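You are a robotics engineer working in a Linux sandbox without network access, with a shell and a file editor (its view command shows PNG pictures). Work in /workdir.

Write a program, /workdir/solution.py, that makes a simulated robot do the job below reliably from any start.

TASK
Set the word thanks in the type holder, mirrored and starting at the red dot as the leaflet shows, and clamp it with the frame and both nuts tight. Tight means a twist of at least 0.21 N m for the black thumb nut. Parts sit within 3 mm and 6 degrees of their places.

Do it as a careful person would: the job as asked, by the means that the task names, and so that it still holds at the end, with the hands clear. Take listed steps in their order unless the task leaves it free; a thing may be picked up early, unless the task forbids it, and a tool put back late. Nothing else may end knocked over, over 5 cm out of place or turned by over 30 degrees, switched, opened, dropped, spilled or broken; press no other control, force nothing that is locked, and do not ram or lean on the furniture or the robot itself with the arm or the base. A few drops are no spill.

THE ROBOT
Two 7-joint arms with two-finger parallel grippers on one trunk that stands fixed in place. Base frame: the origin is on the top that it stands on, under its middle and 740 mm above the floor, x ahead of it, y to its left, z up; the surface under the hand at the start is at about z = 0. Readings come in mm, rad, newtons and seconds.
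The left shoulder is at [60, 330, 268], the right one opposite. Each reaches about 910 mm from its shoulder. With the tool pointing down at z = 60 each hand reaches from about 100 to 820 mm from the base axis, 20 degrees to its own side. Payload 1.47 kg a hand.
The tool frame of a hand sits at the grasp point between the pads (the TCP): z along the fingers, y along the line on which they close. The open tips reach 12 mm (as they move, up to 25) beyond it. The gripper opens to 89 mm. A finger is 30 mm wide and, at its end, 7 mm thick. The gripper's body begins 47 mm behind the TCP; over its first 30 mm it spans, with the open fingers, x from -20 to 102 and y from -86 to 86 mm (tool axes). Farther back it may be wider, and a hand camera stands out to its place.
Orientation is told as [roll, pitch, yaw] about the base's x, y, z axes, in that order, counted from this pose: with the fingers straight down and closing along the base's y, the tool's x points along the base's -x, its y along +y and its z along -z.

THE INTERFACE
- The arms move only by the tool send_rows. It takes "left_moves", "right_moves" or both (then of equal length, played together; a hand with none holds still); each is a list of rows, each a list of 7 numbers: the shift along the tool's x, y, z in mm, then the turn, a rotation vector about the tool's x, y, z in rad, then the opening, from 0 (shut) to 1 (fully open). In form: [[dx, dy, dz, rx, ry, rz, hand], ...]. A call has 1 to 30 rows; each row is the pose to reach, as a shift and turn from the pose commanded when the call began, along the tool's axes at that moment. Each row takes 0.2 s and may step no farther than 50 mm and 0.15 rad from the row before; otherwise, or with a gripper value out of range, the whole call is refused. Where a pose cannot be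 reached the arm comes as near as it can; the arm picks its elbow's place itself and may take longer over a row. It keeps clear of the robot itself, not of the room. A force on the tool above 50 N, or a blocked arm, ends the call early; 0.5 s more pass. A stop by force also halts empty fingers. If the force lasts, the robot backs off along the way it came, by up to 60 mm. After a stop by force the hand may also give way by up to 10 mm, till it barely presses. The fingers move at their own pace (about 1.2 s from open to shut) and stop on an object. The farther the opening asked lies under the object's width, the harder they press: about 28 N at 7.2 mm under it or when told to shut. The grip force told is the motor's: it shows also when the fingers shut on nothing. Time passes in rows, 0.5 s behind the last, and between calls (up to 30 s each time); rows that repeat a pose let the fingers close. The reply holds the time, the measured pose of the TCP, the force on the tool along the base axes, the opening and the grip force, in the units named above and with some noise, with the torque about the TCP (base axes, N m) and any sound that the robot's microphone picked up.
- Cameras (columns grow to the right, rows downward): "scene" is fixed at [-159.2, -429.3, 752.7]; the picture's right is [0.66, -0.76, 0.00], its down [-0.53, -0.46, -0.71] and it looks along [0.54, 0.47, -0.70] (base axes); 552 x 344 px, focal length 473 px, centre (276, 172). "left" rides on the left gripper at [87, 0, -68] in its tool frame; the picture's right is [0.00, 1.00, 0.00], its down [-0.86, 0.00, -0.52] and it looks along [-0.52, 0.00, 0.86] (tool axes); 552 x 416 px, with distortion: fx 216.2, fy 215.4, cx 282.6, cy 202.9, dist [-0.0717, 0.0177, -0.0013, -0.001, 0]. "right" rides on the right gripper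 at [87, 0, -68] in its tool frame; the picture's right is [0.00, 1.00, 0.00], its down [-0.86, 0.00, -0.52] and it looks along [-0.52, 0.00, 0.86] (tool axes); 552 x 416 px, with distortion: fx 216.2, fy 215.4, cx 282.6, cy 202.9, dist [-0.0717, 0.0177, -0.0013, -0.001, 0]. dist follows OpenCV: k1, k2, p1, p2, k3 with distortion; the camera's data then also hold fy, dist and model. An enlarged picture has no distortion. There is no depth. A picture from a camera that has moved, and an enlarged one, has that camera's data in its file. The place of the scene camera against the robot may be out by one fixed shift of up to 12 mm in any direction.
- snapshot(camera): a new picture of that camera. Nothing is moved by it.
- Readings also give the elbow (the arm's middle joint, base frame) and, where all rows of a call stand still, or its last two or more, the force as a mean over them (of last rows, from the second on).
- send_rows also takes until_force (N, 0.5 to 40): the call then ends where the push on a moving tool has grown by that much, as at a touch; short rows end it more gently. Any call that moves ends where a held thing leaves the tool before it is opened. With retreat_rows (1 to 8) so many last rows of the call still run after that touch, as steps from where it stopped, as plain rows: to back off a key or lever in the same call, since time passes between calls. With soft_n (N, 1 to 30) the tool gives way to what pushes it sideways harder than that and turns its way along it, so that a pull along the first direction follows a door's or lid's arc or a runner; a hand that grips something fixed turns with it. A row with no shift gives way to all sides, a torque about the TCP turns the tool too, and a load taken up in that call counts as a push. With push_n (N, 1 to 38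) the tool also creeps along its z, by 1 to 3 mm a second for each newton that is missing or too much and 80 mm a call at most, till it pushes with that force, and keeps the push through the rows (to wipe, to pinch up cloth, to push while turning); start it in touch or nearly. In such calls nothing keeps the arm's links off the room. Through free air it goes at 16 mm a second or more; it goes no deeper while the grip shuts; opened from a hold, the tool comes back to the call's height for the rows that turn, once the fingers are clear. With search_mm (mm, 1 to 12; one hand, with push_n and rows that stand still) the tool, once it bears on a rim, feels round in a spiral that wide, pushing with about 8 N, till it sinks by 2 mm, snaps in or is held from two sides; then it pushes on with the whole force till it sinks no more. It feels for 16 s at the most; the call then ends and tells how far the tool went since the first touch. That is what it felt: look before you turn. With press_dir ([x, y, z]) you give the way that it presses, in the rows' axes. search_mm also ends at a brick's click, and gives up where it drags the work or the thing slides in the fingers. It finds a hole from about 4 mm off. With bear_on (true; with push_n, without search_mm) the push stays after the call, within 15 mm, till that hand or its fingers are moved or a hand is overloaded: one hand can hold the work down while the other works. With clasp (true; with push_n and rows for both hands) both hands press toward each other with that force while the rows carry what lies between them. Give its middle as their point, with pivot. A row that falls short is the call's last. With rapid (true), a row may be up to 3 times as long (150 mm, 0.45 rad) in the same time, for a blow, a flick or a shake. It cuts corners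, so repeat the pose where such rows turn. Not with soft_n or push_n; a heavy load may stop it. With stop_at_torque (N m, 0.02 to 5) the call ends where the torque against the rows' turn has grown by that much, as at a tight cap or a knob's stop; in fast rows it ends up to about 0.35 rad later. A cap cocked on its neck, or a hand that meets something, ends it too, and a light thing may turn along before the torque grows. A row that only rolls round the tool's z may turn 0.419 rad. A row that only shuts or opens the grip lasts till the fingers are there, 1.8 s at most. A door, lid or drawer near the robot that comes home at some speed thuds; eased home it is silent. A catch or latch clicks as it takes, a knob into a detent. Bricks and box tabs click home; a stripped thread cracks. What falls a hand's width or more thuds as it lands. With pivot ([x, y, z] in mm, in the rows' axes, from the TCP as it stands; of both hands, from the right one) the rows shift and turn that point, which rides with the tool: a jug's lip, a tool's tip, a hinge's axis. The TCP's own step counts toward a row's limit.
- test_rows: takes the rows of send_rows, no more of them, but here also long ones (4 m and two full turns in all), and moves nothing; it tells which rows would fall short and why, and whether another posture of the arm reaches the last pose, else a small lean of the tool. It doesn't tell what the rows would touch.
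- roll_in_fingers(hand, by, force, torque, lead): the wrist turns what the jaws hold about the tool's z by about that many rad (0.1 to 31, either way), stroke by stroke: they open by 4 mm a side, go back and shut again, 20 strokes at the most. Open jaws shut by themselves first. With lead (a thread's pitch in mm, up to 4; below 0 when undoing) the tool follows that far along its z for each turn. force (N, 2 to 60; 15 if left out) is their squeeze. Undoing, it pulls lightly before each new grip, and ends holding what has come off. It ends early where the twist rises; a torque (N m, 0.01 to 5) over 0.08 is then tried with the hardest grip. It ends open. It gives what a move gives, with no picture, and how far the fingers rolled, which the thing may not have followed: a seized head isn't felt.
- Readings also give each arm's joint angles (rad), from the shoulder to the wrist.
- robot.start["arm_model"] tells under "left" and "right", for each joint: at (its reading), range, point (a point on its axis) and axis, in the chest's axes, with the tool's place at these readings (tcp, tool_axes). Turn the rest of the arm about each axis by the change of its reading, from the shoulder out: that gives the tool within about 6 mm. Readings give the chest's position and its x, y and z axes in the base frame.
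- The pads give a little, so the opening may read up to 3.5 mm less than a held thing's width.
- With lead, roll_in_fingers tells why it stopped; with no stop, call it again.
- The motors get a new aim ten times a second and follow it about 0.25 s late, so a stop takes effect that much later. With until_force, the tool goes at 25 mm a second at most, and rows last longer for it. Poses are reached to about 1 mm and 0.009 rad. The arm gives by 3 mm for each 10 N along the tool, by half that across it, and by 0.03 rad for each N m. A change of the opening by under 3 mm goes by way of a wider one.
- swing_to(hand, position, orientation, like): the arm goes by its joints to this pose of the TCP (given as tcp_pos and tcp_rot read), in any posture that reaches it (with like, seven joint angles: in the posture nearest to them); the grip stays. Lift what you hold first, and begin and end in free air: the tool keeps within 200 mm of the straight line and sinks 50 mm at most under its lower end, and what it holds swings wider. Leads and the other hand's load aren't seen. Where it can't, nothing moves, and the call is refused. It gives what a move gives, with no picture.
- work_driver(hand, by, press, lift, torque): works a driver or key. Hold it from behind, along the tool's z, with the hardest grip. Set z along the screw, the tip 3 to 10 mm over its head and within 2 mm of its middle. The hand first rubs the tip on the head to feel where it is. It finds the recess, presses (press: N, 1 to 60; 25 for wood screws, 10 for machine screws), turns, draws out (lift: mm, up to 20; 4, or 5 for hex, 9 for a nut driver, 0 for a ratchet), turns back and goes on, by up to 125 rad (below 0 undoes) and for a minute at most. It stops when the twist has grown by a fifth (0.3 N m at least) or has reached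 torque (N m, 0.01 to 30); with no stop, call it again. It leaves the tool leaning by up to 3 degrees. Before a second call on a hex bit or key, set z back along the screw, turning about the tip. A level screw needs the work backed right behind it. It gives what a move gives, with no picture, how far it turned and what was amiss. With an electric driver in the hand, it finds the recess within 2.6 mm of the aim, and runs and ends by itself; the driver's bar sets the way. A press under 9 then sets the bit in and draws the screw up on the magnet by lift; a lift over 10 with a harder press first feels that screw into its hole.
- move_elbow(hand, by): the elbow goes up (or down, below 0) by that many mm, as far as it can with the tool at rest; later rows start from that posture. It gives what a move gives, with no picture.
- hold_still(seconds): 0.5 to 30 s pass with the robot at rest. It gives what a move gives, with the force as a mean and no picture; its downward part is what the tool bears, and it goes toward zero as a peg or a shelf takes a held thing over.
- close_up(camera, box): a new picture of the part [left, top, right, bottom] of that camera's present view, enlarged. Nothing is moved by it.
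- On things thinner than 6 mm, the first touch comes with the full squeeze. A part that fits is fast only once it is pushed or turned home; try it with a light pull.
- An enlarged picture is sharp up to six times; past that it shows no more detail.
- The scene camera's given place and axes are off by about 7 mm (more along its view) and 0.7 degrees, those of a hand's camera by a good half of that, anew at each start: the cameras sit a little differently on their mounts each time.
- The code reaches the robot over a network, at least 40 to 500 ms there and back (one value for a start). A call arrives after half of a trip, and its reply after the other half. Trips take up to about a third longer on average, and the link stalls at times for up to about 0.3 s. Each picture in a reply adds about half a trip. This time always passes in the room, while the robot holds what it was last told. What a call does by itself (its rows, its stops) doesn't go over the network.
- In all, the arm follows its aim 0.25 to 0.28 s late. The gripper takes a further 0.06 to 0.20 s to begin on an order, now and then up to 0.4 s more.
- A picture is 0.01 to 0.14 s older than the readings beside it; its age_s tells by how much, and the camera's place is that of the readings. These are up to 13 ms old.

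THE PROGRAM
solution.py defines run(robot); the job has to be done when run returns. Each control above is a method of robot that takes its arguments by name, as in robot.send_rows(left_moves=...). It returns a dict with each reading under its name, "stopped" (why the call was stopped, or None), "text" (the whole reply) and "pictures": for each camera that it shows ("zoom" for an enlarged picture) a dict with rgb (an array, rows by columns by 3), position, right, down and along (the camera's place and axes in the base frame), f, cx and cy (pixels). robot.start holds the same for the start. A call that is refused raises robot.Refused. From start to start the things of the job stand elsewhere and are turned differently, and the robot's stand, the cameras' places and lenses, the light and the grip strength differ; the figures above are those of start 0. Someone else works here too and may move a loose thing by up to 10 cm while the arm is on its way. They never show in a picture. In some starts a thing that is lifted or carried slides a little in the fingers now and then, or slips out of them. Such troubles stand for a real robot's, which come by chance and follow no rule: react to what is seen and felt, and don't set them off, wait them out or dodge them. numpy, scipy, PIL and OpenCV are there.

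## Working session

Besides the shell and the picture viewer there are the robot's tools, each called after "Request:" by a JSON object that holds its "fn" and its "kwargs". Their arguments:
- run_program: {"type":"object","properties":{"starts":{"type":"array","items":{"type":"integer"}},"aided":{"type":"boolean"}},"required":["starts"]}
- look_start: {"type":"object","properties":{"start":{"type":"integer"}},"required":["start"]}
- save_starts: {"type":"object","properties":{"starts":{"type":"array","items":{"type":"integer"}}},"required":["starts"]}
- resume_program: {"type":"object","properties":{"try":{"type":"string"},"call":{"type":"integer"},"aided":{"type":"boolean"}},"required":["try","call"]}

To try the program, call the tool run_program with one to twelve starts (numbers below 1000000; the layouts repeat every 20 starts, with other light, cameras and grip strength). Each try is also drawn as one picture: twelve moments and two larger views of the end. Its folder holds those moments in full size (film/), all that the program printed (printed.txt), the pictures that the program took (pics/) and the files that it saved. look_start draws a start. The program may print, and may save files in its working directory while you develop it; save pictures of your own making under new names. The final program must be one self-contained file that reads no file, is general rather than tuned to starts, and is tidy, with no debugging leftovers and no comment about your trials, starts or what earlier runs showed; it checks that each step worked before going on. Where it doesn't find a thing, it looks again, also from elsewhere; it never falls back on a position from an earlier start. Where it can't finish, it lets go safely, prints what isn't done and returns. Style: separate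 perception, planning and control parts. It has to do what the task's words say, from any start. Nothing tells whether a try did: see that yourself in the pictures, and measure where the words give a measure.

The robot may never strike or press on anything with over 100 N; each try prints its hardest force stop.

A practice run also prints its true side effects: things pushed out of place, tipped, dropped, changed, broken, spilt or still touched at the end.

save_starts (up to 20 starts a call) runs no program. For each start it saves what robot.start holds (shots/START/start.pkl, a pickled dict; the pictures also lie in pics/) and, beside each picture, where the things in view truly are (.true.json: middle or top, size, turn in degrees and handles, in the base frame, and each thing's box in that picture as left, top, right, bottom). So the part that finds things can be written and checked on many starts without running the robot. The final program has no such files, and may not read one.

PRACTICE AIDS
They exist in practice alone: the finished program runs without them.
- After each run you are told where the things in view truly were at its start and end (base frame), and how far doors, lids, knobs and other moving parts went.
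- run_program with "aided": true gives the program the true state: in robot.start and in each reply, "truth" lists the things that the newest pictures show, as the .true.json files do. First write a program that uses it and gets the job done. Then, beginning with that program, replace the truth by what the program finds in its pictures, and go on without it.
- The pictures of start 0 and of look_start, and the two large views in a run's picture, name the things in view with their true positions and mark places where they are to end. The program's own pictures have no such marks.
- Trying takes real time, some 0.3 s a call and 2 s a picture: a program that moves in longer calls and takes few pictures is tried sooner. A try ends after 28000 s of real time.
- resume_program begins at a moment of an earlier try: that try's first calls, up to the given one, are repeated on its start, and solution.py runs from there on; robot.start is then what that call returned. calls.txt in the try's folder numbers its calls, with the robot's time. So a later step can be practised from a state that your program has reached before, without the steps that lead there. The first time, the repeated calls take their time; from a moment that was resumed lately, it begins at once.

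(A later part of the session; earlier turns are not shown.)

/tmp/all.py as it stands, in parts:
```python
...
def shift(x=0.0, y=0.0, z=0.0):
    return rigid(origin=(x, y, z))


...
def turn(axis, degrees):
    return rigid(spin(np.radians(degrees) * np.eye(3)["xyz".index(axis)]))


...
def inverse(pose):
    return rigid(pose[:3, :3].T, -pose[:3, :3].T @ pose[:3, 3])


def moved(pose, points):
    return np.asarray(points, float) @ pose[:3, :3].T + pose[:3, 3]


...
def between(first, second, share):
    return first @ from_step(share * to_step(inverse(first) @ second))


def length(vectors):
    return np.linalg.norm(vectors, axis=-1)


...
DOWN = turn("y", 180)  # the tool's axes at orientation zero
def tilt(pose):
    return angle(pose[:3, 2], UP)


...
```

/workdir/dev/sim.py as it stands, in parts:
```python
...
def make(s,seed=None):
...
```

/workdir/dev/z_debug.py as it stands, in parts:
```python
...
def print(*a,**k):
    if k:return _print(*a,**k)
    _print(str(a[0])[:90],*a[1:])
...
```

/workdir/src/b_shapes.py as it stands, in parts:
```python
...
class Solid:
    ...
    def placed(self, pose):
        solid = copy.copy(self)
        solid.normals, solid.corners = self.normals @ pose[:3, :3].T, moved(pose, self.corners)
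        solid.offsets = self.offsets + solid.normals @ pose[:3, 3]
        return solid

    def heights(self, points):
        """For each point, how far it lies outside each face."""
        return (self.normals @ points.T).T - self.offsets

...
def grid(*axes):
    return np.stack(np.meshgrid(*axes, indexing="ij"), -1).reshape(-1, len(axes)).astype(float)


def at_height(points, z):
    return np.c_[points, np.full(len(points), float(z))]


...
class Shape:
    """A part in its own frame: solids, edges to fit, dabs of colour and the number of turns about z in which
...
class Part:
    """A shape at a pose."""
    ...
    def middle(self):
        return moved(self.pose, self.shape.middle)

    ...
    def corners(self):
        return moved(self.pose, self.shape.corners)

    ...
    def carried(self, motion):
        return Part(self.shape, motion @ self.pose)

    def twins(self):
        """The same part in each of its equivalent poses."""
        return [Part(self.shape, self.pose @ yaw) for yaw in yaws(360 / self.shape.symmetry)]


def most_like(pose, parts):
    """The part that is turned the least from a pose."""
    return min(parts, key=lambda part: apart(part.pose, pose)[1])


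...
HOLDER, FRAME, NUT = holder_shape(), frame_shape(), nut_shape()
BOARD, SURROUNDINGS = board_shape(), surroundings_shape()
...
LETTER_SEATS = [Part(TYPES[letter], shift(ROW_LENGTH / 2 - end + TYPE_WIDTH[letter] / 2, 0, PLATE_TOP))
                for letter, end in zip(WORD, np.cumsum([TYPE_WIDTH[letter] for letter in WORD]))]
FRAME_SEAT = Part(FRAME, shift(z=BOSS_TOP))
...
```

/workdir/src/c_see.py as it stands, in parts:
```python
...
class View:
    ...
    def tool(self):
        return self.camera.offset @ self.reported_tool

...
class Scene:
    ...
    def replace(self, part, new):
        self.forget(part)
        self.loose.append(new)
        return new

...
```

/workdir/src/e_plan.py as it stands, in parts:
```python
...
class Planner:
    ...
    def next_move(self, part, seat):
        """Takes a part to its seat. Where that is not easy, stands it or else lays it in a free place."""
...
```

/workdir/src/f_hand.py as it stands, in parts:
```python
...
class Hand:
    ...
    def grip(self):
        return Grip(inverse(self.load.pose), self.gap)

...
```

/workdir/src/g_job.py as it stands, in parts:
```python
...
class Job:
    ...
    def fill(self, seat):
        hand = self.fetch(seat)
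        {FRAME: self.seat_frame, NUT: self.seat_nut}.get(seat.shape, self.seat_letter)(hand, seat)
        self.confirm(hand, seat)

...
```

View /workdir/runs/046_start122/film.png

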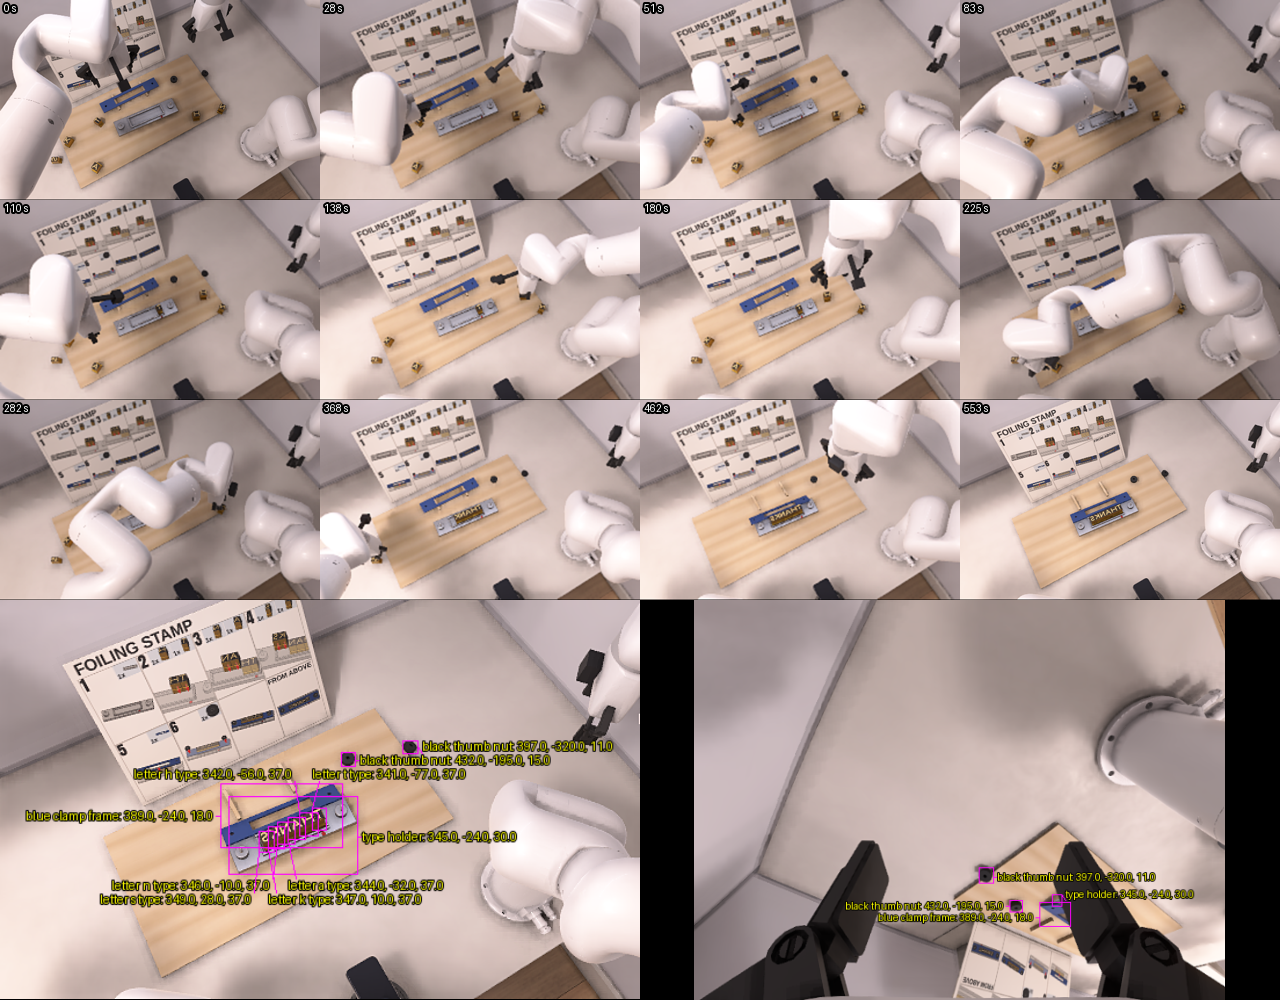

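```bash
cd /workdir/dev; cat sim.py lib.py z_drop.py; cat z_debug.py
```

```text
"offline planning run: sim.py [-j seed] [-v] layouts..."
from lib import *
import types,time
LAY=pickle.load(open('/workdir/dev/layouts.pkl','rb'));SH={s.name:s for s in[*TYPES.values(),NUT,FRAME,HOLDER]}
VERB='-v' in sys.argv
def setp(h,pose,joints):
    put(h,pose);h.reading[h.side+'_joint angles']=joints
def _move(h,poses,stride=0):
    j=h.joints;goal=poses[-1]
    W=paced([h.aim,*poses],30)
    for k,p in enumerate(W):
        j=h.arm.solve(p,j)
        if j is None:raise Setback('rows out of reach')
        if k%8==7 or k==len(W)-1:j=([j]+h.arm.righting(p,j))[-1]
    setp(h,goal,j);LOG.append(('move',h.side,goal,j,poses,h.load))
def _swing(h,goal,j):setp(h,goal,j);LOG.append(('swing',h.side,goal,j))
def _gap(h,g):h.opening=g;h.reading=dict(h.reading);h.reading[h.side+'_finger_gap']=g
Hand.follow=_move;Hand.move=lambda h,g,stride=0:_move(h,[g]);Hand.right_elbow=lambda h:0;Hand.swing=_swing;Hand.set_gap=_gap;LOG=[]
def make(s,seed=None):
    j=offline(s,(0,0));sc=j.scene;L=LAY[s];rng=np.random.default_rng(seed)
    J=lambda a:np.eye(4) if seed is None else shift(*rng.normal(0,a,2))
    sc.board=Part(BOARD,J(2)@L['board'])
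    for n,p in L['parts']:
        P=Part(SH[n],J(1)@p)
        if n=='holder':sc.holder=P
        else:
            sc.loose.append(P.carried(shift(z=-min(0,clearance(P,[sc.board])))))
    for h in j.hands:put(h,shift(280,h.sign*170,300)@turn('z',h.sign*90)@DOWN)
    return j
def random_layout(k):
    rng=np.random.default_rng(k);j=make(k%20);sc=j.scene;sc.loose=[]
    while True:
        b=np.array([rng.choice([270,320,370,370]),rng.choice([-110,-10,-10,40,90,-60])]);sc.board=Part(BOARD,shift(*b))
        p=b+(rng.uniform(-165,5),rng.uniform(-50,50))
        H=Part(HOLDER,shift(*p,8)@turn('z',rng.choice([-90,90])+rng.uniform(-50,50)))
        if beyond_board(sc.board,H.middle)>0:H=tipped(H,sc.board)
        F=Part(FRAME,shift(b[0]+85,b[1],18)@turn('z',90))
        if 180<p[0] and min(o.distance(H.cloud).min() for o in(*sc.fixtures,F))>5:break
    sc.holder=H;sc.loose=[F]
    for sh in[*TYPES.values(),NUT,NUT]:
        while True:
            p=np.r_[b+(rng.uniform(-190,68) if rng.random()<.5 else rng.uniform(-100,68),rng.uniform(-378,378)),8]
            att=turn('z',rng.uniform(0,360))@(np.eye(4) if sh is NUT or rng.random()<.93 else [turn('y',90),turn('x',103)][rng.integers(2)])
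            P=ways_to_rest(sh,att,p,sc.board)[0];d=lambda o:o.distance(P.cloud).min()
            if p[0]>95 and clearance(P,[sc.board])>-.1 and min(map(d,sc.things()))>rng.uniform(10,35) and d(sc.stand)>rng.uniform(17,60) and d(sc.fixtures[1])>10:break
        sc.loose.append(P)
    return j
def look(j,k):
    x,y,yaw,pitch=LOOKOUTS[k]
    for hand in sorted(j.hands,key=lambda hand:hand.sign*hand.aim[1,3]):
        j.travel(hand,shift(x,hand.sign*y,300)@turn('z',hand.sign*yaw)@turn('y',pitch)@DOWN);hand.set_gap(FULL_GAP)
def simulate(j,out,resurvey=False):
    sc,pl=j.scene,j.planner
    look(j,0)
    for k,seat in enumerate(SEATS):
        if seat in sc.seated:continue
        for _ in range(9):
            part=j.find(seat);t=time.process_time();m=pl.next_move(part,seat);t=time.process_time()-t;h=m.hand;n=len(LOG)
            if h is None:raise Setback('no hand for '+part.shape.name)
            j.make_room_for(h);h.set_gap(m.grip.width+FINGER_PLAY);tool=part.pose@m.grip.tool
            try:j.travel(h,tool@shift(z=-STAND_OFF))
            except Setback as e:pl.failures.append((h,tool));out.append('noway' if 'free' in str(e) else 'rows');continue
            if not m.grip.width:
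                out.append('drag%s%.1f(t%d %.0fs)'%(h.side[0],m.cost,tilt(tool@DOWN),t));h.move(tool);h.move(m.goal@m.grip.tool@shift(z=-70));sc.forget(part);sc.loose.append(Part(part.shape,m.goal));continue
            h.move(tool);jj=h.joints;h.set_gap(m.grip.width);sc.forget(part);h.load=Part(part.shape,inverse(m.grip.tool));h.move(pl.lift(h))
            tag='%s%s%.1f'%(part.shape.name.split()[-1][0],h.side[0],m.cost)
            if VERB:print(tag,part.middle,'w',m.grip.width,'weak %.2f'%m.grip.weakness,'tilt %.0f'%tilt(tool@DOWN),jj,'cpu %.1f'%t,None if m.goal is None else (m.goal[:3,3],round(tilt(m.goal))))
            if m.goal is None:break
            out.append(tag+'*(w%d t%d>%d %.0fs)'%(m.grip.width,round(tilt(tool@DOWN)),round(tilt(m.goal)),t))
            j.travel(h,shift(z=50)@m.goal@m.grip.tool);h.move(m.goal@m.grip.tool);sc.loose.append(j.release(h))
        else:raise Setback('endless')
        j.measure_load=j.measure_holder=lambda h:True
        tf=j.hover(h,seat,(0,0,45 if k<6 else 33));h.move(tf());h.load=h.load;part=j.release(h);sc.fill(seat,seat.carried(sc.holder.pose))
        sw=sum(l[0]=='swing' for l in LOG[n:]);out.append(tag+('~%d'%sw if sw>3 else ''))
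        if seat.shape is NUT:
            h,start,deg=pl.strokes(seat.carried(sc.holder.pose));j.make_room_for(h);h.set_gap(37);j.travel(h,start@shift(z=-STAND_OFF));out.append('[%s%d]'%(h.side[0],deg))
        if resurvey:look(j,k%len(LOOKOUTS))
    for h in j.hands:j.park(h)
if __name__=='__main__':
    a=[x for x in sys.argv[1:] if x!='-v'];seed=None
    if a[0]=='-j':seed=int(a[1]);a=a[2:]
    for s in map(int,a):
        out=[];t0=time.process_time()
        try:simulate(make(s,seed) if s<20 else random_layout(s),out,seed is not None)
        except Setback as e:out.append('FAIL '+str(e))
        print(s,' '.join(out),'%.0fs'%(time.process_time()-t0),flush=True)
import glob,pickle,sys,os
for f in sorted(glob.glob('/workdir/src/*.py')): exec(compile(open(f).read(),f,'exec'))
np.set_printoptions(precision=2,suppress=True,linewidth=170)
def load(d):
    L=pickle.load(open(d+'/log.pkl','rb'));cams={s:Camera(L['start'][s]) for s in('left','right')}
    for e in L['log']:
        e['view']=View(e['pic'],cams[e['h']],e['gap']);e['view'].rgb=e['pic']['rgb'];cams[e['h']].compare(e['view'].reported_tool,e['pose'])
    L['cams']=cams;return L
def draw(view,parts=(),text='',hand=False,sc=1):
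    im=np.ascontiguousarray(view.rgb if hasattr(view,'rgb') else view.colours.astype(np.uint8)).copy()
    if sc!=1:im=cv2.resize(im,None,fx=sc,fy=sc,interpolation=cv2.INTER_CUBIC)
    for k,p in enumerate(parts):
        pl,_,w=facing_edges(p,view.eye)
        for (u,v),ww in zip((view.pixels(moved(p.pose,pl))+.5)*sc-.5,w):
            if abs(u)+abs(v)<1e4:cv2.circle(im,(int(u*16),int(v*16)),14,[(255,0,0),(0,255,0),(0,0,255),(255,0,255)][k%4] if ww>.45 else (0,255,255),-1,cv2.LINE_AA,4)
    if hand:
        for s in hand_shape(round(view.gap)).solids:
            c=moved(view.tool,s.corners)
            if (moved(inverse(view.pose),c)[:,2]>10).all():cv2.polylines(im,[cv2.convexHull(np.int32(view.pixels(c)*sc))],True,(0,255,0))
    cv2.putText(im,text,(4,16),0,0.55,(255,0,0),2);return im
def mont(ims,cols,w=460,out='/workdir/dev/m.png'):
    ims=[cv2.resize(i,(w,int(w*417/552)),interpolation=cv2.INTER_AREA) for i in ims]
    while len(ims)%cols:ims.append(ims[0]*0)
    cv2.imwrite(out,np.vstack([np.hstack(ims[k:k+cols]) for k in range(0,len(ims),cols)])[...,::-1])
DATA=sorted(glob.glob('/workdir/runs/00[89]_*'),key=lambda d:int(d.split('start')[1]))
def loadcal(d):
    L=load(d);f=d+'/mounts.pkl'
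    if not os.path.exists(f):
        for s in('left','right'):calibrate([e['view'] for e in L['log'] if e['tag']=='fingers' and e['h']==s])
        pickle.dump({s:c.mount for s,c in L['cams'].items()},open(f,'wb'))
    for s,m in pickle.load(open(f,'rb')).items():L['cams'][s].mount=m
    return L
def smalls(L):
    for e in L['log']:
        if 'letter' in e['tag'] or 'nut' in e['tag']:
            v=e['view'];t=min([t for t in L['truth'] if t['name']==e['tag']],key=lambda t:length(v.pixels(np.array(t['centre']))-v.size/2))
            if length(v.eye-t['centre'])<330:yield v,t,(NUT if 'nut' in t['name'] else TYPES[t['name'].split()[1].upper()])
def views(d):
    import types
    V=pickle.load(open(d+'/views.pkl','rb'));fs=sorted(glob.glob(d+'/pics/*zoom*.png'),key=lambda f:int(os.path.basename(f).split('_')[0]));o={}
    for v,f in zip(V,fs):
        p=dict(v['pic'],rgb=cv2.imread(f)[...,::-1]);w=View(p,types.SimpleNamespace(mount=v['mount'],offset=v['offset']),v['gap']);w.rgb=p['rgb'];o[v['n']]=w
    return o
def offline(start,board):
    "Job with fake robot, scene from truth-ish board (x,y)"
    import types
    r=types.SimpleNamespace(Refused=KeyError,start=pickle.load(open('/workdir/shots/%d/start.pkl'%start,'rb')));j=Job(r);j.scene.board=Part(BOARD,shift(*board));return j
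def put(hand,pose):
    hand.reading=dict(hand.reading);s=hand.side;hand.aim=pose
    hand.reading[s+'_tcp_pos']=pose[:3,3];hand.reading[s+'_tcp_rot']=Rotation.from_matrix((pose@DOWN)[:3,:3]).as_euler('xyz');hand.reading[s+'_joint angles']=hand.arm.solve(pose)
def restore(run,n,tag=None):
    "Job at a dumped state"
    import types
    D=pickle.load(open('/workdir/runs/'+run+'/states.pkl','rb'));S=[s for s in D['states'] if s['n']==n and (tag is None or tag in s['tag'])][-1]
    SH={s.name:s for s in[*TYPES.values(),NUT,FRAME,HOLDER,BOARD]};P=lambda p:p and Part(SH[p[0]],p[1])
    j=Job(types.SimpleNamespace(start=D['start'],Refused=KeyError));sc=j.scene;sc.board=P(S['board']);sc.holder=P(S['holder']);sc.loose=[P(p) for p in S['loose']]
    for k,p in S['seated']:sc.fill(SEATS[k],P(p).carried(sc.holder.pose))
    for h,d in zip(j.hands,S['hands']):h.aim,h.load,h.opening,h.reading=d['aim'],P(d['load']),d['opening'],d['reading']
    if 'part' in S:S['part']=min(sc.loose,key=lambda p:apart(p.pose,S['part'][1])[0])
    return j,S
SHAPES={s.name:s for s in[*TYPES.values(),NUT,FRAME,HOLDER,BOARD]}
def setview(e):
    import types
    p=dict(e['pic'],rgb=cv2.imread(e['file'])[...,::-1]);w=View(p,types.SimpleNamespace(mount=e['mount'],offset=e['offset']),e['gap']);w.rgb=p['rgb'];return w
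def dataset(*who):return [e for e in pickle.load(open('/workdir/dev/set.pkl','rb')) if not who or e['who'] in who]
class lazyviews:
    def __init__(s,run):
        d='/workdir/runs/'+run;V=pickle.load(open(d+'/views.pkl','rb'));fs=sorted(glob.glob(d+'/pics/*zoom*.png'),key=lambda f:int(os.path.basename(f).split('_')[0]))
        s.E={v['n']:dict(v,file=f) for v,f in zip(V,fs)}
    def __getitem__(s,n):return setview(s.E[n])
    def wide(s):return [n for n,e in s.E.items() if e['pic']['f']<230]


# ---- injected drops (development) ----
_CALM=[(209,-113),(239,105),(220,-23)];_send=Hand.send;_DR=dict(done=set(),rng=None)
def _dsend(h,poses,**o):
    j=_J[0];rng=_DR['rng']=_DR['rng'] or np.random.default_rng(int(abs(j.robot.start['left_tcp_pos'][0]*1000+j.robot.start['right_force'][0]*77)))
    key=len(j.scene.seated);who=[f.name for f in _tb.extract_stack()]
    if h.load and not o and key>=_FIRST and key not in _DR['done'] and 'hover' in who and min(length(j.scene.holder.middle[:2]-c) for c in _CALM)>9:
        H=j.scene.holder;lim=_DR.setdefault(key,rng.choice([-1,25,45,70,110],p=[0,.3,.3,.25,.15]))
        seat=SEATS[key].carried(H.pose).middle
        for k,p in enumerate(poses):
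            if length((h.load.carried(p).middle-seat)[:2])<lim:
                _DR['done'].add(key);_send(h,poses[:k+1]);_log(_N[0],'SETBACK inject',h.load.shape.name,moved(inverse(H.pose),h.load.carried(p).middle))
                keep,load=h.opening,h.load;h.load=None;h.opening=h.gap+3.5;_send(h,[h.aim]);h.opening=keep;_send(h,[h.aim]);h.load=load
                return _send(h,[h.aim])
    return _send(h,poses,**o)
Hand.send=_dsend;_FIRST=6;MOST_SETBACKS=6;_LIMIT=4500


# ---- development instrumentation ----
import pickle as _pk, traceback as _tb, time as _time, sys as _sys
np.set_printoptions(precision=1,suppress=True,linewidth=200)
_T0=_time.time();_LIMIT=3600;_WH={};_F=[None];_N=[0];_J=[None];_K=[0];_TR=[None]
def _log(*a):
    if _F[0] is None:_F[0]=open('log.txt','w')
    print(*a,file=_F[0],flush=True)
def _st(p): return to_step(p)*[1,1,1,57.3,57.3,57.3]
class _R:
    def __init__(s,r): s._r=r
    def __getattr__(s,k):
        f=getattr(s._r,k)
        if k in('start','Refused'):return f
        def g(**kw):
            if _time.time()-_T0>_LIMIT:raise KeyboardInterrupt('dev time limit')
            try:r=f(**kw)
            except s._r.Refused as e:_log(_N[0],'SETBACK refused',k,kw.get('hand'),np.array(kw.get('position',0)),str(e)[:150]);raise
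            _N[0]+=1
            if r.get('truth'):
                _TR[0]=r['truth']
                for t in r['truth']:
                    c=np.array(t['centre']);old=_WH.setdefault(t['name'],[])
                    if 'left_tcp_pos' not in r or min(length(c-r[h+'_tcp_pos']) for h in('left','right') if True)<55 and max(r['left_grip_force'],r['right_grip_force'])>5:continue
                    if not any(length(c-o)<5 for o in old):
                        if old:_log(_N[0],'TRUTH',t['name'],c,'yaw',t['yaw'],'tilt',t.get('tilt'))
                        old.append(c)
            fr=_sys._getframe(1);h=fr.f_locals.get('self');sd=getattr(h,'side',kw.get('hand'));who=[]
            while fr and len(who)<4:
                if fr.f_code.co_name[0] not in '_<' and fr.f_code.co_name not in('send','swing'):who.append(fr.f_code.co_name)
                fr=fr.f_back
            if k=='test_rows':
                if 'every row' not in r['text']:_log(_N[0],'TEST',r['text'][:300].replace('\n',' '))
            elif k!='close_up' and sd:
                extra=[l for l in r['text'].split('\n') if not l.startswith(('left_','right_','chest','clock','left joints','right joints'))]
                _log(_N[0],'%.0f'%r['clock'],'<'.join(who[:2]),sd[0],np.array(r[sd+'_tcp_pos']),'F',np.array(r[sd+'_force']),'Tz',r[sd+'_wrist_torque'][2],'gap',r[sd+'_finger_gap'],r[sd+'_grip_force'],np.array(r[sd+'_joint angles'])[[2,3,6]] if k=='swing_to' else '',' | '.join(extra).replace('the force on the tool changed by as much as was asked','touch').split('; the commanded')[0][:400])
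            return r
        return g
_vi=View.__init__
def _vinit(s,p,c,g):_vi(s,p,c,g);s.rgb=p['rgb'];s.n=_N[0];s.pic={k:v for k,v in p.items() if k!='rgb'};_V.append(dict(n=s.n,pic=s.pic,gap=g,mount=c.mount,offset=c.offset))
_V=[]
View.__init__=_vinit
def _draw(view,p,text):
    im=np.ascontiguousarray(view.rgb).copy();pl,_,w=facing_edges(p,view.eye)
    for (u,v),ww in zip(view.pixels(moved(p.pose,pl)),w):
        if abs(u)+abs(v)<1e4:cv2.circle(im,(int(u*16),int(v*16)),12,(255,0,0) if ww>.45 else (0,255,255),-1,cv2.LINE_AA,4)
    cv2.putText(im,text,(4,16),0,0.55,(255,0,0),2);return im
_IM=[]
def _wrap(name):
    f=globals()[name]
    def _g(views,*a,**k):
        _K[0]+=1;t0=_time.process_time()
        try:q,p=f(views,*a,**k)
        finally:_K[0]-=1
        if not _K[0]:
            if name=='recognise' and _sys._getframe(1).f_code.co_name=='inspect':_state('see')
            who=_sys._getframe(1).f_code.co_name;v=views if isinstance(views,View) else views[0];H=_J[0].scene.holder;p0=p
            if name=='seen_in_fingers':p=p.carried(v.tool)
            rel=inverse(v.tool)@p.pose@DOWN if who=='measure_load' else inverse(H.pose)@p.pose if H and who not in('inspect','find_small_things') else p.pose
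            tr=[t for t in _TR[0] or [] if length(np.array(t['centre'])[:2]-p.middle[:2])<12 and p.shape.name.lower() in t['name']]
            _log(_N[0],'  SEE',who,p.shape.name,'%.2f'%q,_st(rel),'tilt %.1f'%tilt(rel),'cpu %.1f'%(_time.process_time()-t0),*[('err',p.middle-t['centre']) for t in tr])
            _IM.append(dict(n=v.n,who=who,name=p.shape.name,q=q,pose=p.pose,jpg=cv2.imencode('.jpg',_draw(v,p,'%d %s %s %.2f'%(v.n,who,p.shape.name,q))[...,::-1],[1,80])[1],pic=v.pic,gap=v.gap,mount=v.camera.mount,offset=v.camera.offset));p=p0
        return q,p
    globals()[name]=_g
for _n in('best_match','recognise','settle_holder','seen_in_fingers'):_wrap(_n)
_si=Setback.__init__
_ST=[]
def _state(tag,**k):
    j=_J[0];sc=j.scene;P=lambda p:p and (p.shape.name,p.pose)
    _ST.append(dict(n=_N[0],tag=tag,board=P(sc.board),holder=P(sc.holder),seated=[(SEATS.index(s),P(p)) for s,p in sc.seated.items()],loose=[P(p) for p in sc.loose],
        hands=[dict(aim=h.aim,load=P(h.load),opening=h.opening,reading={k:v for k,v in h.reading.items() if k.startswith(h.side)}) for h in j.hands],truth=_TR[0],**k))
def _sinit(s,*a):_si(s,*a);_log(_N[0],'SETBACK',*a);_state(a[0],goal=_sys._getframe(1).f_locals.get('goal'))
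Setback.__init__=_sinit
_sc=score
def score(p,v,o=()):
    q=_sc(p,v,o);who=_sys._getframe(1).f_code.co_name
    if who=='sees':
        _log(_N[0],'  SEE',who,p.shape.name,'%.2f'%q,'moved',p.middle-_sys._getframe(1).f_locals['part'].middle);_IM.append(dict(n=v[0].n,who=who,name=p.shape.name,q=q,pose=p.pose,jpg=cv2.imencode('.jpg',_draw(v[0],p,'%d %s %s %.2f'%(v[0].n,who,p.shape.name,q))[...,::-1],[1,80])[1]))
    return q
_nm=Planner.next_move
def _next(s,part,seat):
    _state('plan',part=(part.shape.name,part.pose),seat=SEATS.index(seat));t0=_time.process_time();m=_nm(s,part,seat);_log(_N[0],'PLAN',part.shape.name,part.middle,m.hand.side,'cost %.2f'%m.cost,'w',m.grip.width,'weak %.2f'%m.grip.weakness,'tooltilt %.0f'%tilt(part.pose@m.grip.tool@DOWN),None if m.goal is None else (m.goal[:3,3],round(tilt(m.goal))),'cpu %.1f'%(_time.process_time()-t0));return m
Planner.next_move=_next
_ji=Job.__init__
def _jinit(s,r):_J[0]=s;_ji(s,r)
Job.__init__=_jinit
_run=run
MOST_SETBACKS=4
_print=print
def print(*a,**k):
    if k:return _print(*a,**k)
    _print(str(a[0])[:90],*a[1:])
def run(robot):
    try:_run(_R(robot))
    except BaseException as e:_log(_tb.format_exc());print('CRASH',repr(e)[:200])
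    finally:
        _log('END cpu',_time.process_time());_pk.dump(_IM,open('seen.pkl','wb'));_pk.dump(_V,open('views.pkl','wb'));_pk.dump(dict(states=_ST,start=_J[0].robot.start),open('states.pkl','wb'))
```

```bash
cd /workdir/dev; cat > t_land.py <<'E'
"quasi-static landings of the frame along its way; is there a chain of moves? t_land.py seed layouts..."
from sim import *
from scipy.optimize import minimize
UNDER=np.array([p for p in grid(np.linspace(-118,118,119),(-22,-19.5,-17,-14.5,-12,-8,-4,0,4,8,12,14.5,17,19.5,22),[0]) if abs(p[1])>11.9 or abs(p[0])>61])
def hmap(sc,xy):
    z=np.zeros(len(xy));P=at_height(xy,0)
    for o in(sc.board,sc.holder,Part(Shape('r',[s for s in SURROUNDINGS.solids if s.corners[:,2].max()<20]),sc.board.pose)):
        for s in o.shape.solids:
            s=s.placed(o.pose);lo,hi=s.corners.min(0),s.corners.max(0);m=((xy>=lo[:2])&(xy<=hi[:2])).all(1)
            h=s.heights(P[m]);nz=s.normals[:,2];nz=np.where(abs(nz)<1e-9,1e-9,nz);t=-h/nz
            top=np.where(nz>0,t,1e9).min(1);bot=np.where(nz<0,t,-1e9).max(1);z[m]=np.maximum(z[m],np.where(top>bot,top,0))
    return z
def heightmap(sc):
    return hmap(sc,grid(np.arange(0,700,.7),np.arange(-420,420,.7))).reshape(1000,1200)
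def rest(H,x,y,yaw,start=(0,0),most=70):
    def pose(r,p):return shift(x,y)@turn('z',yaw)@turn('y',p)@turn('x',r)@shift(z=-2.5)
    def z(r,p):
        P=moved(pose(r,p),UNDER);return (H[np.int32(P[:,0]/.7).clip(0,999),np.int32((P[:,1]+420)/.7).clip(0,1199)]-P[:,2]).max()
    cur=np.array(start,float);best=z(*cur)
    for s in(2,1,.5,.2):
        while True:
            o=[(z(*(cur+d)),cur+d) for d in grid(np.arange(-3,4)*s,np.arange(-3,4)*s/4) if abs((cur+d)[0])<most];b,c=min(o,key=itemgetter(0))
            if b>=best-1e-3:break
            best,cur=b,c
    return Part(FRAME,shift(z=best)@pose(*cur)),cur
yawof=lambda p:np.degrees(np.arctan2(p[1,0],p[0,0]))
def case(s,seed):
    rng=np.random.default_rng(seed*100+s);j=make(s);sc=j.scene
    for seat in LETTER_SEATS:sc.fill(seat,seat.carried(sc.holder.pose))
    F=[p for p in sc.loose if p.shape is FRAME][0];sc.loose=[p for p in sc.loose if p.shape is NUT]
    G=most_like(F.pose,FRAME_SEAT.carried(sc.holder.pose).twins());D=length((G.middle-F.middle)[:2])
    u=max(0,1-rng.uniform(5,60)/D);xy=(F.middle+u*(G.middle-F.middle))[:2]+rng.normal(0,3,2)
    H=heightmap(sc);p,a=rest(H,*xy,yawof(between(F.pose,G.pose,u))+rng.normal(0,2));sc.loose.append(p)
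    return j,p,H,a
if __name__=='__main__':
  for seed in map(int,sys.argv[1].split(',')):
   for s in map(int,sys.argv[2:] or range(20)):
    j,p,H,a=case(s,seed);sc=j.scene;out=[];t0=time.process_time()
    for k in range(8):
        rel=inverse(sc.holder.pose)@p.pose;out.append('(%d %d %d y%d r%d p%d)'%(*rel[:3,3],(yawof(rel)+90)%180-90,*a))
        try:m=j.planner.next_move(p,FRAME_SEAT)
        except Setback as e:out.append('FAIL');break
        if m.goal is None:out.append('seat');break
        out.append('w%d t%d c%.1f'%(m.grip.width,tilt(p.pose@m.grip.tool@DOWN),m.cost))
        q=Part(FRAME,m.goal);q,a=rest(H,*q.middle[:2],yawof(m.goal),(0,0) if m.grip.width else a);p=sc.replace(p,q)
    else:out.append('FAIL endless')
    print(seed,s,*out,'%.0fs'%(time.process_time()-t0),flush=True)
E
export OMP_NUM_THREADS=1 OPENBLAS_NUM_THREADS=1; (timeout 560 python3 t_land.py 1,2 > o1.txt 2>&1 & timeout 560 python3 t_land.py 3,4 > o2.txt 2>&1; wait); cat o1.txt o2.txt
```

```text
Traceback (most recent call last):
  File "/workdir/dev/t_land.py", line 38, in <module>
    j,p,H,a=case(s,seed);sc=j.scene;out=[];t0=time.process_time()
            ~~~~^^^^^^^^
  File "/workdir/dev/t_land.py", line 33, in case
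    H=heightmap(sc);p,a=rest(H,*xy,yawof(between(F.pose,G.pose,u))+rng.normal(0,2));sc.loose.append(p)
  File "/workdir/dev/t_land.py", line 14, in heightmap
    return hmap(sc,grid(np.arange(0,700,.7),np.arange(-420,420,.7))).reshape(1000,1200)
           ~~~~~~~~~~~~~~~~~~~~~~~~~~~~~~~~~~~~~~~~~~~~~~~~~~~~~~~~~~~~~~~~~^^^^^^^^^^^
ValueError: cannot reshape array of size 1201200 into shape (1000,1200)
Traceback (most recent call last):
  File "/workdir/dev/t_land.py", line 38, in <module>
    j,p,H,a=case(s,seed);sc=j.scene;out=[];t0=time.process_time()
            ~~~~^^^^^^^^
  File "/workdir/dev/t_land.py", line 33, in case
    H=heightmap(sc);p,a=rest(H,*xy,yawof(between(F.pose,G.pose,u))+rng.normal(0,2));sc.loose.append(p)
  File "/workdir/dev/t_land.py", line 14, in heightmap
    return hmap(sc,grid(np.arange(0,700,.7),np.arange(-420,420,.7))).reshape(1000,1200)
           ~~~~~~~~~~~~~~~~~~~~~~~~~~~~~~~~~~~~~~~~~~~~~~~~~~~~~~~~~~~~~~~~~^^^^^^^^^^^
ValueError: cannot reshape array of size 1201200 into shape (1000,1200)
```

```bash
cd /workdir/dev; sed -i 's/grid(np.arange(0,700,.7),np.arange(-420,420,.7))/grid(np.arange(1000)*.7+.35,np.arange(1200)*.7-419.65)/' t_land.py
export OMP_NUM_THREADS=1 OPENBLAS_NUM_THREADS=1; (timeout 560 python3 t_land.py 1,2 > o1.txt 2>&1 & timeout 560 python3 t_land.py 3,4 > o2.txt 2>&1; wait); cat o1.txt o2.txt
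```

```text
1 0 (-2 51 5 y1 r-16 p0) w0 t3 c3.8 (37 58 0 y1 r0 p0) w10 t0 c2.1 (220 130 0 y-2 r0 p0) seat 6s
1 1 (15 -48 6 y2 r-18 p0) w0 t1 c3.7 (38 -81 0 y2 r0 p0) seat 5s
1 2 (-6 17 33 y-1 r-68 p0) w5 t22 c1.9 (-194 -1 0 y-85 r0 p0) seat 4s
1 3 (-1 16 35 y-2 r-62 p-3) w5 t32 c2.3 (-200 50 0 y-90 r0 p0) seat 18s
1 4 (0 -52 10 y-1 r-3 p0) w10 t3 c1.9 (-67 98 0 y-3 r0 p0) seat 2s
1 5 (-27 35 27 y4 r13 p1) w10 t13 c2.4 (60 326 -18 y30 r0 p0) seat 4s
1 6 (-21 -54 6 y-5 r-18 p0) w10 t18 c1.9 (147 -211 0 y-15 r0 p0) seat 2s
1 7 (0 33 13 y3 r-36 p0) w0 t16 c3.8 (33 57 5 y3 r-15 p0) w10 t16 c1.9 (260 130 0 y0 r0 p0) seat 9s
1 8 (-24 -44 11 y-10 r-33 p0) w10 t33 c1.9 (147 -237 0 y-27 r0 p0) seat 1s
1 9 (0 34 8 y-2 r-34 p0) w0 t14 c3.9 (5 72 -9 y-2 r0 p0) seat 7s
1 10 (-3 56 0 y0 r0 p0) w10 t0 c2.0 (-220 130 0 y0 r0 p0) seat 1s
1 11 (-10 3 45 y1 r-14 p-1) seat 0s
1 12 (1 13 36 y0 r-56 p2) w5 t33 c1.9 (-156 164 -24 y-83 r0 p0) seat 7s
1 13 (-8 -5 44 y-7 r-8 p0) seat 0s
1 14 (-26 -34 12 y-4 r-30 p-2) w0 t10 c3.7 (-25 -74 -6 y-4 r0 p0) seat 9s
1 15 (2 36 11 y1 r-33 p0) w0 t13 c3.8 (35 59 0 y1 r0 p0) w10 t0 c2.1 (-220 130 0 y0 r0 p0) seat 10s
1 16 (4 12 37 y-6 r-59 p-3) w5 t32 c1.9 (231 -62 0 y87 r0 p0) seat 7s
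1 17 (25 -49 10 y11 r-25 p0) w10 t25 c1.9 (-69 -311 0 y35 r0 p0) seat 2s
1 18 (8 -56 5 y-2 r-16 p0) w10 t16 c2.0 (240 -127 0 y3 r0 p0) seat 2s
1 19 (39 -47 10 y12 r-23 p1) w10 t23 c2.4 (-119 -97 0 y-19 r0 p0) seat 4s
2 0 (1 38 10 y0 r-29 p0) w0 t9 c3.8 (35 60 0 y0 r0 p0) w10 t0 c2.1 (-219 110 0 y-32 r0 p0) seat 11s
2 1 (7 -56 0 y0 r0 p0) w10 t0 c2.3 (-203 -41 0 y-28 r0 p0) seat 2s
2 2 (-1 19 31 y0 r-60 p0) w5 t36 c2.0 (-194 -1 0 y-85 r0 p0) seat 10s
2 3 (-2 46 12 y3 r0 p0) w10 t0 c2.0 (260 130 0 y0 r0 p0) seat 2s
2 4 (7 -34 17 y0 r-20 p0) w10 t20 c1.9 (-67 98 0 y-3 r0 p0) seat 2s
2 5 (-35 47 7 y7 r-10 p3) w10 t10 c2.4 (60 326 -18 y30 r0 p0) seat 4s
2 6 (-16 -48 7 y-3 r-20 p0) w0 t0 c3.7 (9 -79 0 y-3 r0 p0) seat 8s
2 7 (0 13 35 y-1 r-58 p0) w5 t34 c2.0 (200 -29 0 y-89 r0 p0) seat 11s
2 8 (-34 -40 11 y-7 r-29 p0) w10 t29 c1.9 (147 -237 0 y-27 r0 p0) seat 2s
2 9 (4 18 31 y0 r-51 p0) w10 t51 c2.0 (43 104 -14 y2 r0 p0) seat 2s
2 10 (-1 41 10 y2 r-28 p0) w10 t28 c2.2 (-220 130 0 y0 r0 p0) seat 2s
2 11 (-23 14 36 y7 r-57 p2) w10 t57 c2.4 (-24 91 0 y15 r0 p0) seat 2s
2 12 (0 28 13 y1 r-35 p1) w0 t15 c3.9 (2 67 -7 y1 r0 p0) w10 t0 c2.1 (-156 164 -24 y-23 r0 p0) seat 12s
2 13 (-31 -19 33 y-11 r-62 p-7) w5 t30 c2.0 (-53 105 0 y10 r0 p0) seat 12s
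2 14 (-4 -10 40 y-2 r-50 p0) w44 t50 c2.3 (-303 -61 -18 y-32 r0 p0) seat 2s
2 15 (0 54 0 y0 r0 p0) w10 t0 c2.1 (-220 130 0 y0 r0 p0) seat 2s
2 16 (26 55 7 y-10 r-10 p-1) w10 t10 c1.9 (231 -62 0 y87 r0 p0) seat 2s
2 17 (22 -44 10 y8 r-26 p0) w10 t26 c1.9 (-69 -311 0 y35 r0 p0) seat 2s
2 18 (10 -55 0 y1 r0 p0) w10 t0 c2.2 (193 -9 0 y-56 r0 p0) seat 2s
2 19 (28 -26 29 y16 r-63 p5) w5 t37 c3.0 (1 -178 0 y-80 r0 p0) seat 7s
3 0 (0 37 10 y0 r-29 p0) w0 t9 c3.8 (34 60 0 y0 r0 p0) w10 t0 c2.1 (-219 110 0 y-32 r0 p0) seat 8s
3 1 (0 -19 31 y-1 r-61 p-2) w5 t33 c1.9 (196 -47 0 y-88 r0 p0) seat 8s
3 2 (-2 43 9 y1 r-27 p0) w10 t26 c2.2 (-6 -85 0 y5 r0 p0) seat 1s
3 3 (2 13 36 y0 r-63 p1) w5 t31 c1.9 (-200 -30 0 y60 r0 p0) w44 t0 c2.2 (260 130 0 y0 r0 p0) seat 8s
3 4 (1 -34 17 y-1 r-20 p0) w10 t20 c1.9 (-67 98 0 y-3 r0 p0) seat 2s
3 5 (-23 32 15 y5 r-33 p3) w0 t14 c3.8 (-20 72 -4 y5 r0 p0) w10 t0 c2.4 (60 326 -18 y30 r0 p0) seat 13s
3 6 (-3 -5 44 y-5 r-9 p0) seat 0s
3 7 (-1 40 9 y0 r-27 p0) w0 t7 c3.8 (-34 63 0 y0 r0 p0) w10 t0 c2.1 (260 130 0 y30 r0 p0) seat 9s
3 8 (-28 -32 15 y-6 r-38 p-1) w0 t18 c3.7 (-23 -71 14 y-6 r-43 p0) w10 t45 c1.9 (-133 99 0 y3 r0 p0) seat 11s
3 9 (1 20 30 y-2 r-51 p-3) w10 t51 c2.0 (-220 191 -31 y32 r0 p0) seat 2s
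3 10 (-3 31 12 y-1 r-37 p0) w0 t17 c3.9 (18 65 6 y-1 r-18 p0) w10 t18 c1.8 (-220 130 0 y0 r0 p0) seat 8s
3 11 (-13 6 44 y5 r-17 p0) seat 0s
3 12 (0 29 12 y1 r-33 p1) w0 t13 c3.9 (3 68 -7 y1 r0 p0) w10 t0 c2.1 (-156 164 -24 y-23 r0 p0) seat 8s
3 13 (-35 -22 30 y-11 r-63 p-5) w5 t27 c2.5 (-132 196 0 y-49 r0 p0) seat 10s
3 14 (-28 -42 8 y-5 r-27 p-1) w10 t27 c2.3 (-303 -61 -18 y-62 r0 p0) seat 2s
3 15 (2 47 6 y1 r-18 p0) w0 t1 c3.8 (-36 56 0 y1 r0 p0) w10 t0 c2.0 (-220 130 0 y0 r0 p0) seat 9s
3 16 (34 49 10 y-13 r-23 p-1) w10 t23 c1.9 (231 -62 0 y57 r0 p0) seat 2s
3 17 (31 -43 11 y10 r-33 p0) w10 t33 c1.9 (-69 -311 0 y35 r0 p0) seat 2s
3 18 (4 -57 5 y3 r-16 p0) w10 t16 c2.2 (193 -9 0 y62 r0 p0) seat 2s
3 19 (9 -6 44 y5 r-12 p0) seat 0s
4 0 (-5 8 42 y0 r-45 p-3) w5 t50 c2.4 (200 -69 0 y88 r0 p0) seat 9s
4 1 (12 -40 9 y-1 r-27 p0) w0 t7 c3.8 (22 -81 0 y-1 r0 p0) seat 8s
4 2 (2 14 38 y1 r-66 p3) w5 t29 c1.9 (-194 -1 0 y-85 r0 p0) seat 4s
4 3 (1 14 35 y0 r-64 p0) w5 t33 c1.9 (-200 -30 0 y60 r0 p0) w44 t0 c2.2 (260 130 0 y0 r0 p0) seat 10s
4 4 (2 -17 32 y0 r-68 p0) w5 t21 c1.9 (186 -14 0 y87 r0 p0) seat 6s
4 5 (-28 51 6 y6 r-16 p1) seat 2s
4 6 (-4 -4 45 y-3 r-13 p0) seat 0s
4 7 (-2 11 40 y-1 r-57 p-4) w5 t37 c2.0 (200 -29 0 y-89 r0 p0) seat 10s
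4 8 (-24 -19 32 y-5 r-61 p-6) w5 t28 c2.4 (-204 134 0 y-27 r0 p0) seat 11s
4 9 (0 19 31 y2 r-52 p2) w10 t52 c2.0 (43 104 -14 y2 r0 p0) seat 2s
4 10 (-2 27 19 y-3 r-53 p-1) w0 t33 c3.8 (-10 67 12 y-3 r-36 p0) w10 t55 c1.9 (200 -70 0 y-60 r0 p0) seat 16s
4 11 (-12 1 46 y2 r0 p0) seat 0s
4 12 (2 39 6 y-2 r-28 p0) w10 t28 c1.9 (-241 193 -29 y6 r0 p0) seat 2s
4 13 (-4 0 46 y-4 r0 p0) seat 0s
4 14 (-12 -22 26 y-3 r-56 p-8) w10 t56 c2.3 (-303 -61 -18 y-62 r0 p0) seat 2s
4 15 (3 50 6 y1 r-17 p0) w0 t2 c3.8 (-35 59 0 y1 r0 p0) w10 t0 c2.1 (-220 130 0 y0 r0 p0) seat 8s
4 16 (0 1 44 y-2 r-8 p0) seat 0s
4 17 (30 -43 11 y9 r-31 p0) w10 t31 c1.9 (-69 -311 0 y35 r0 p0) seat 2s
4 18 (0 -16 34 y1 r-66 p1) w5 t28 c1.9 (196 -69 0 y-87 r0 p0) seat 6s
4 19 (41 -40 24 y14 r0 p0) w10 t1 c2.4 (-119 -97 0 y-20 r0 p0) seat 3s
```

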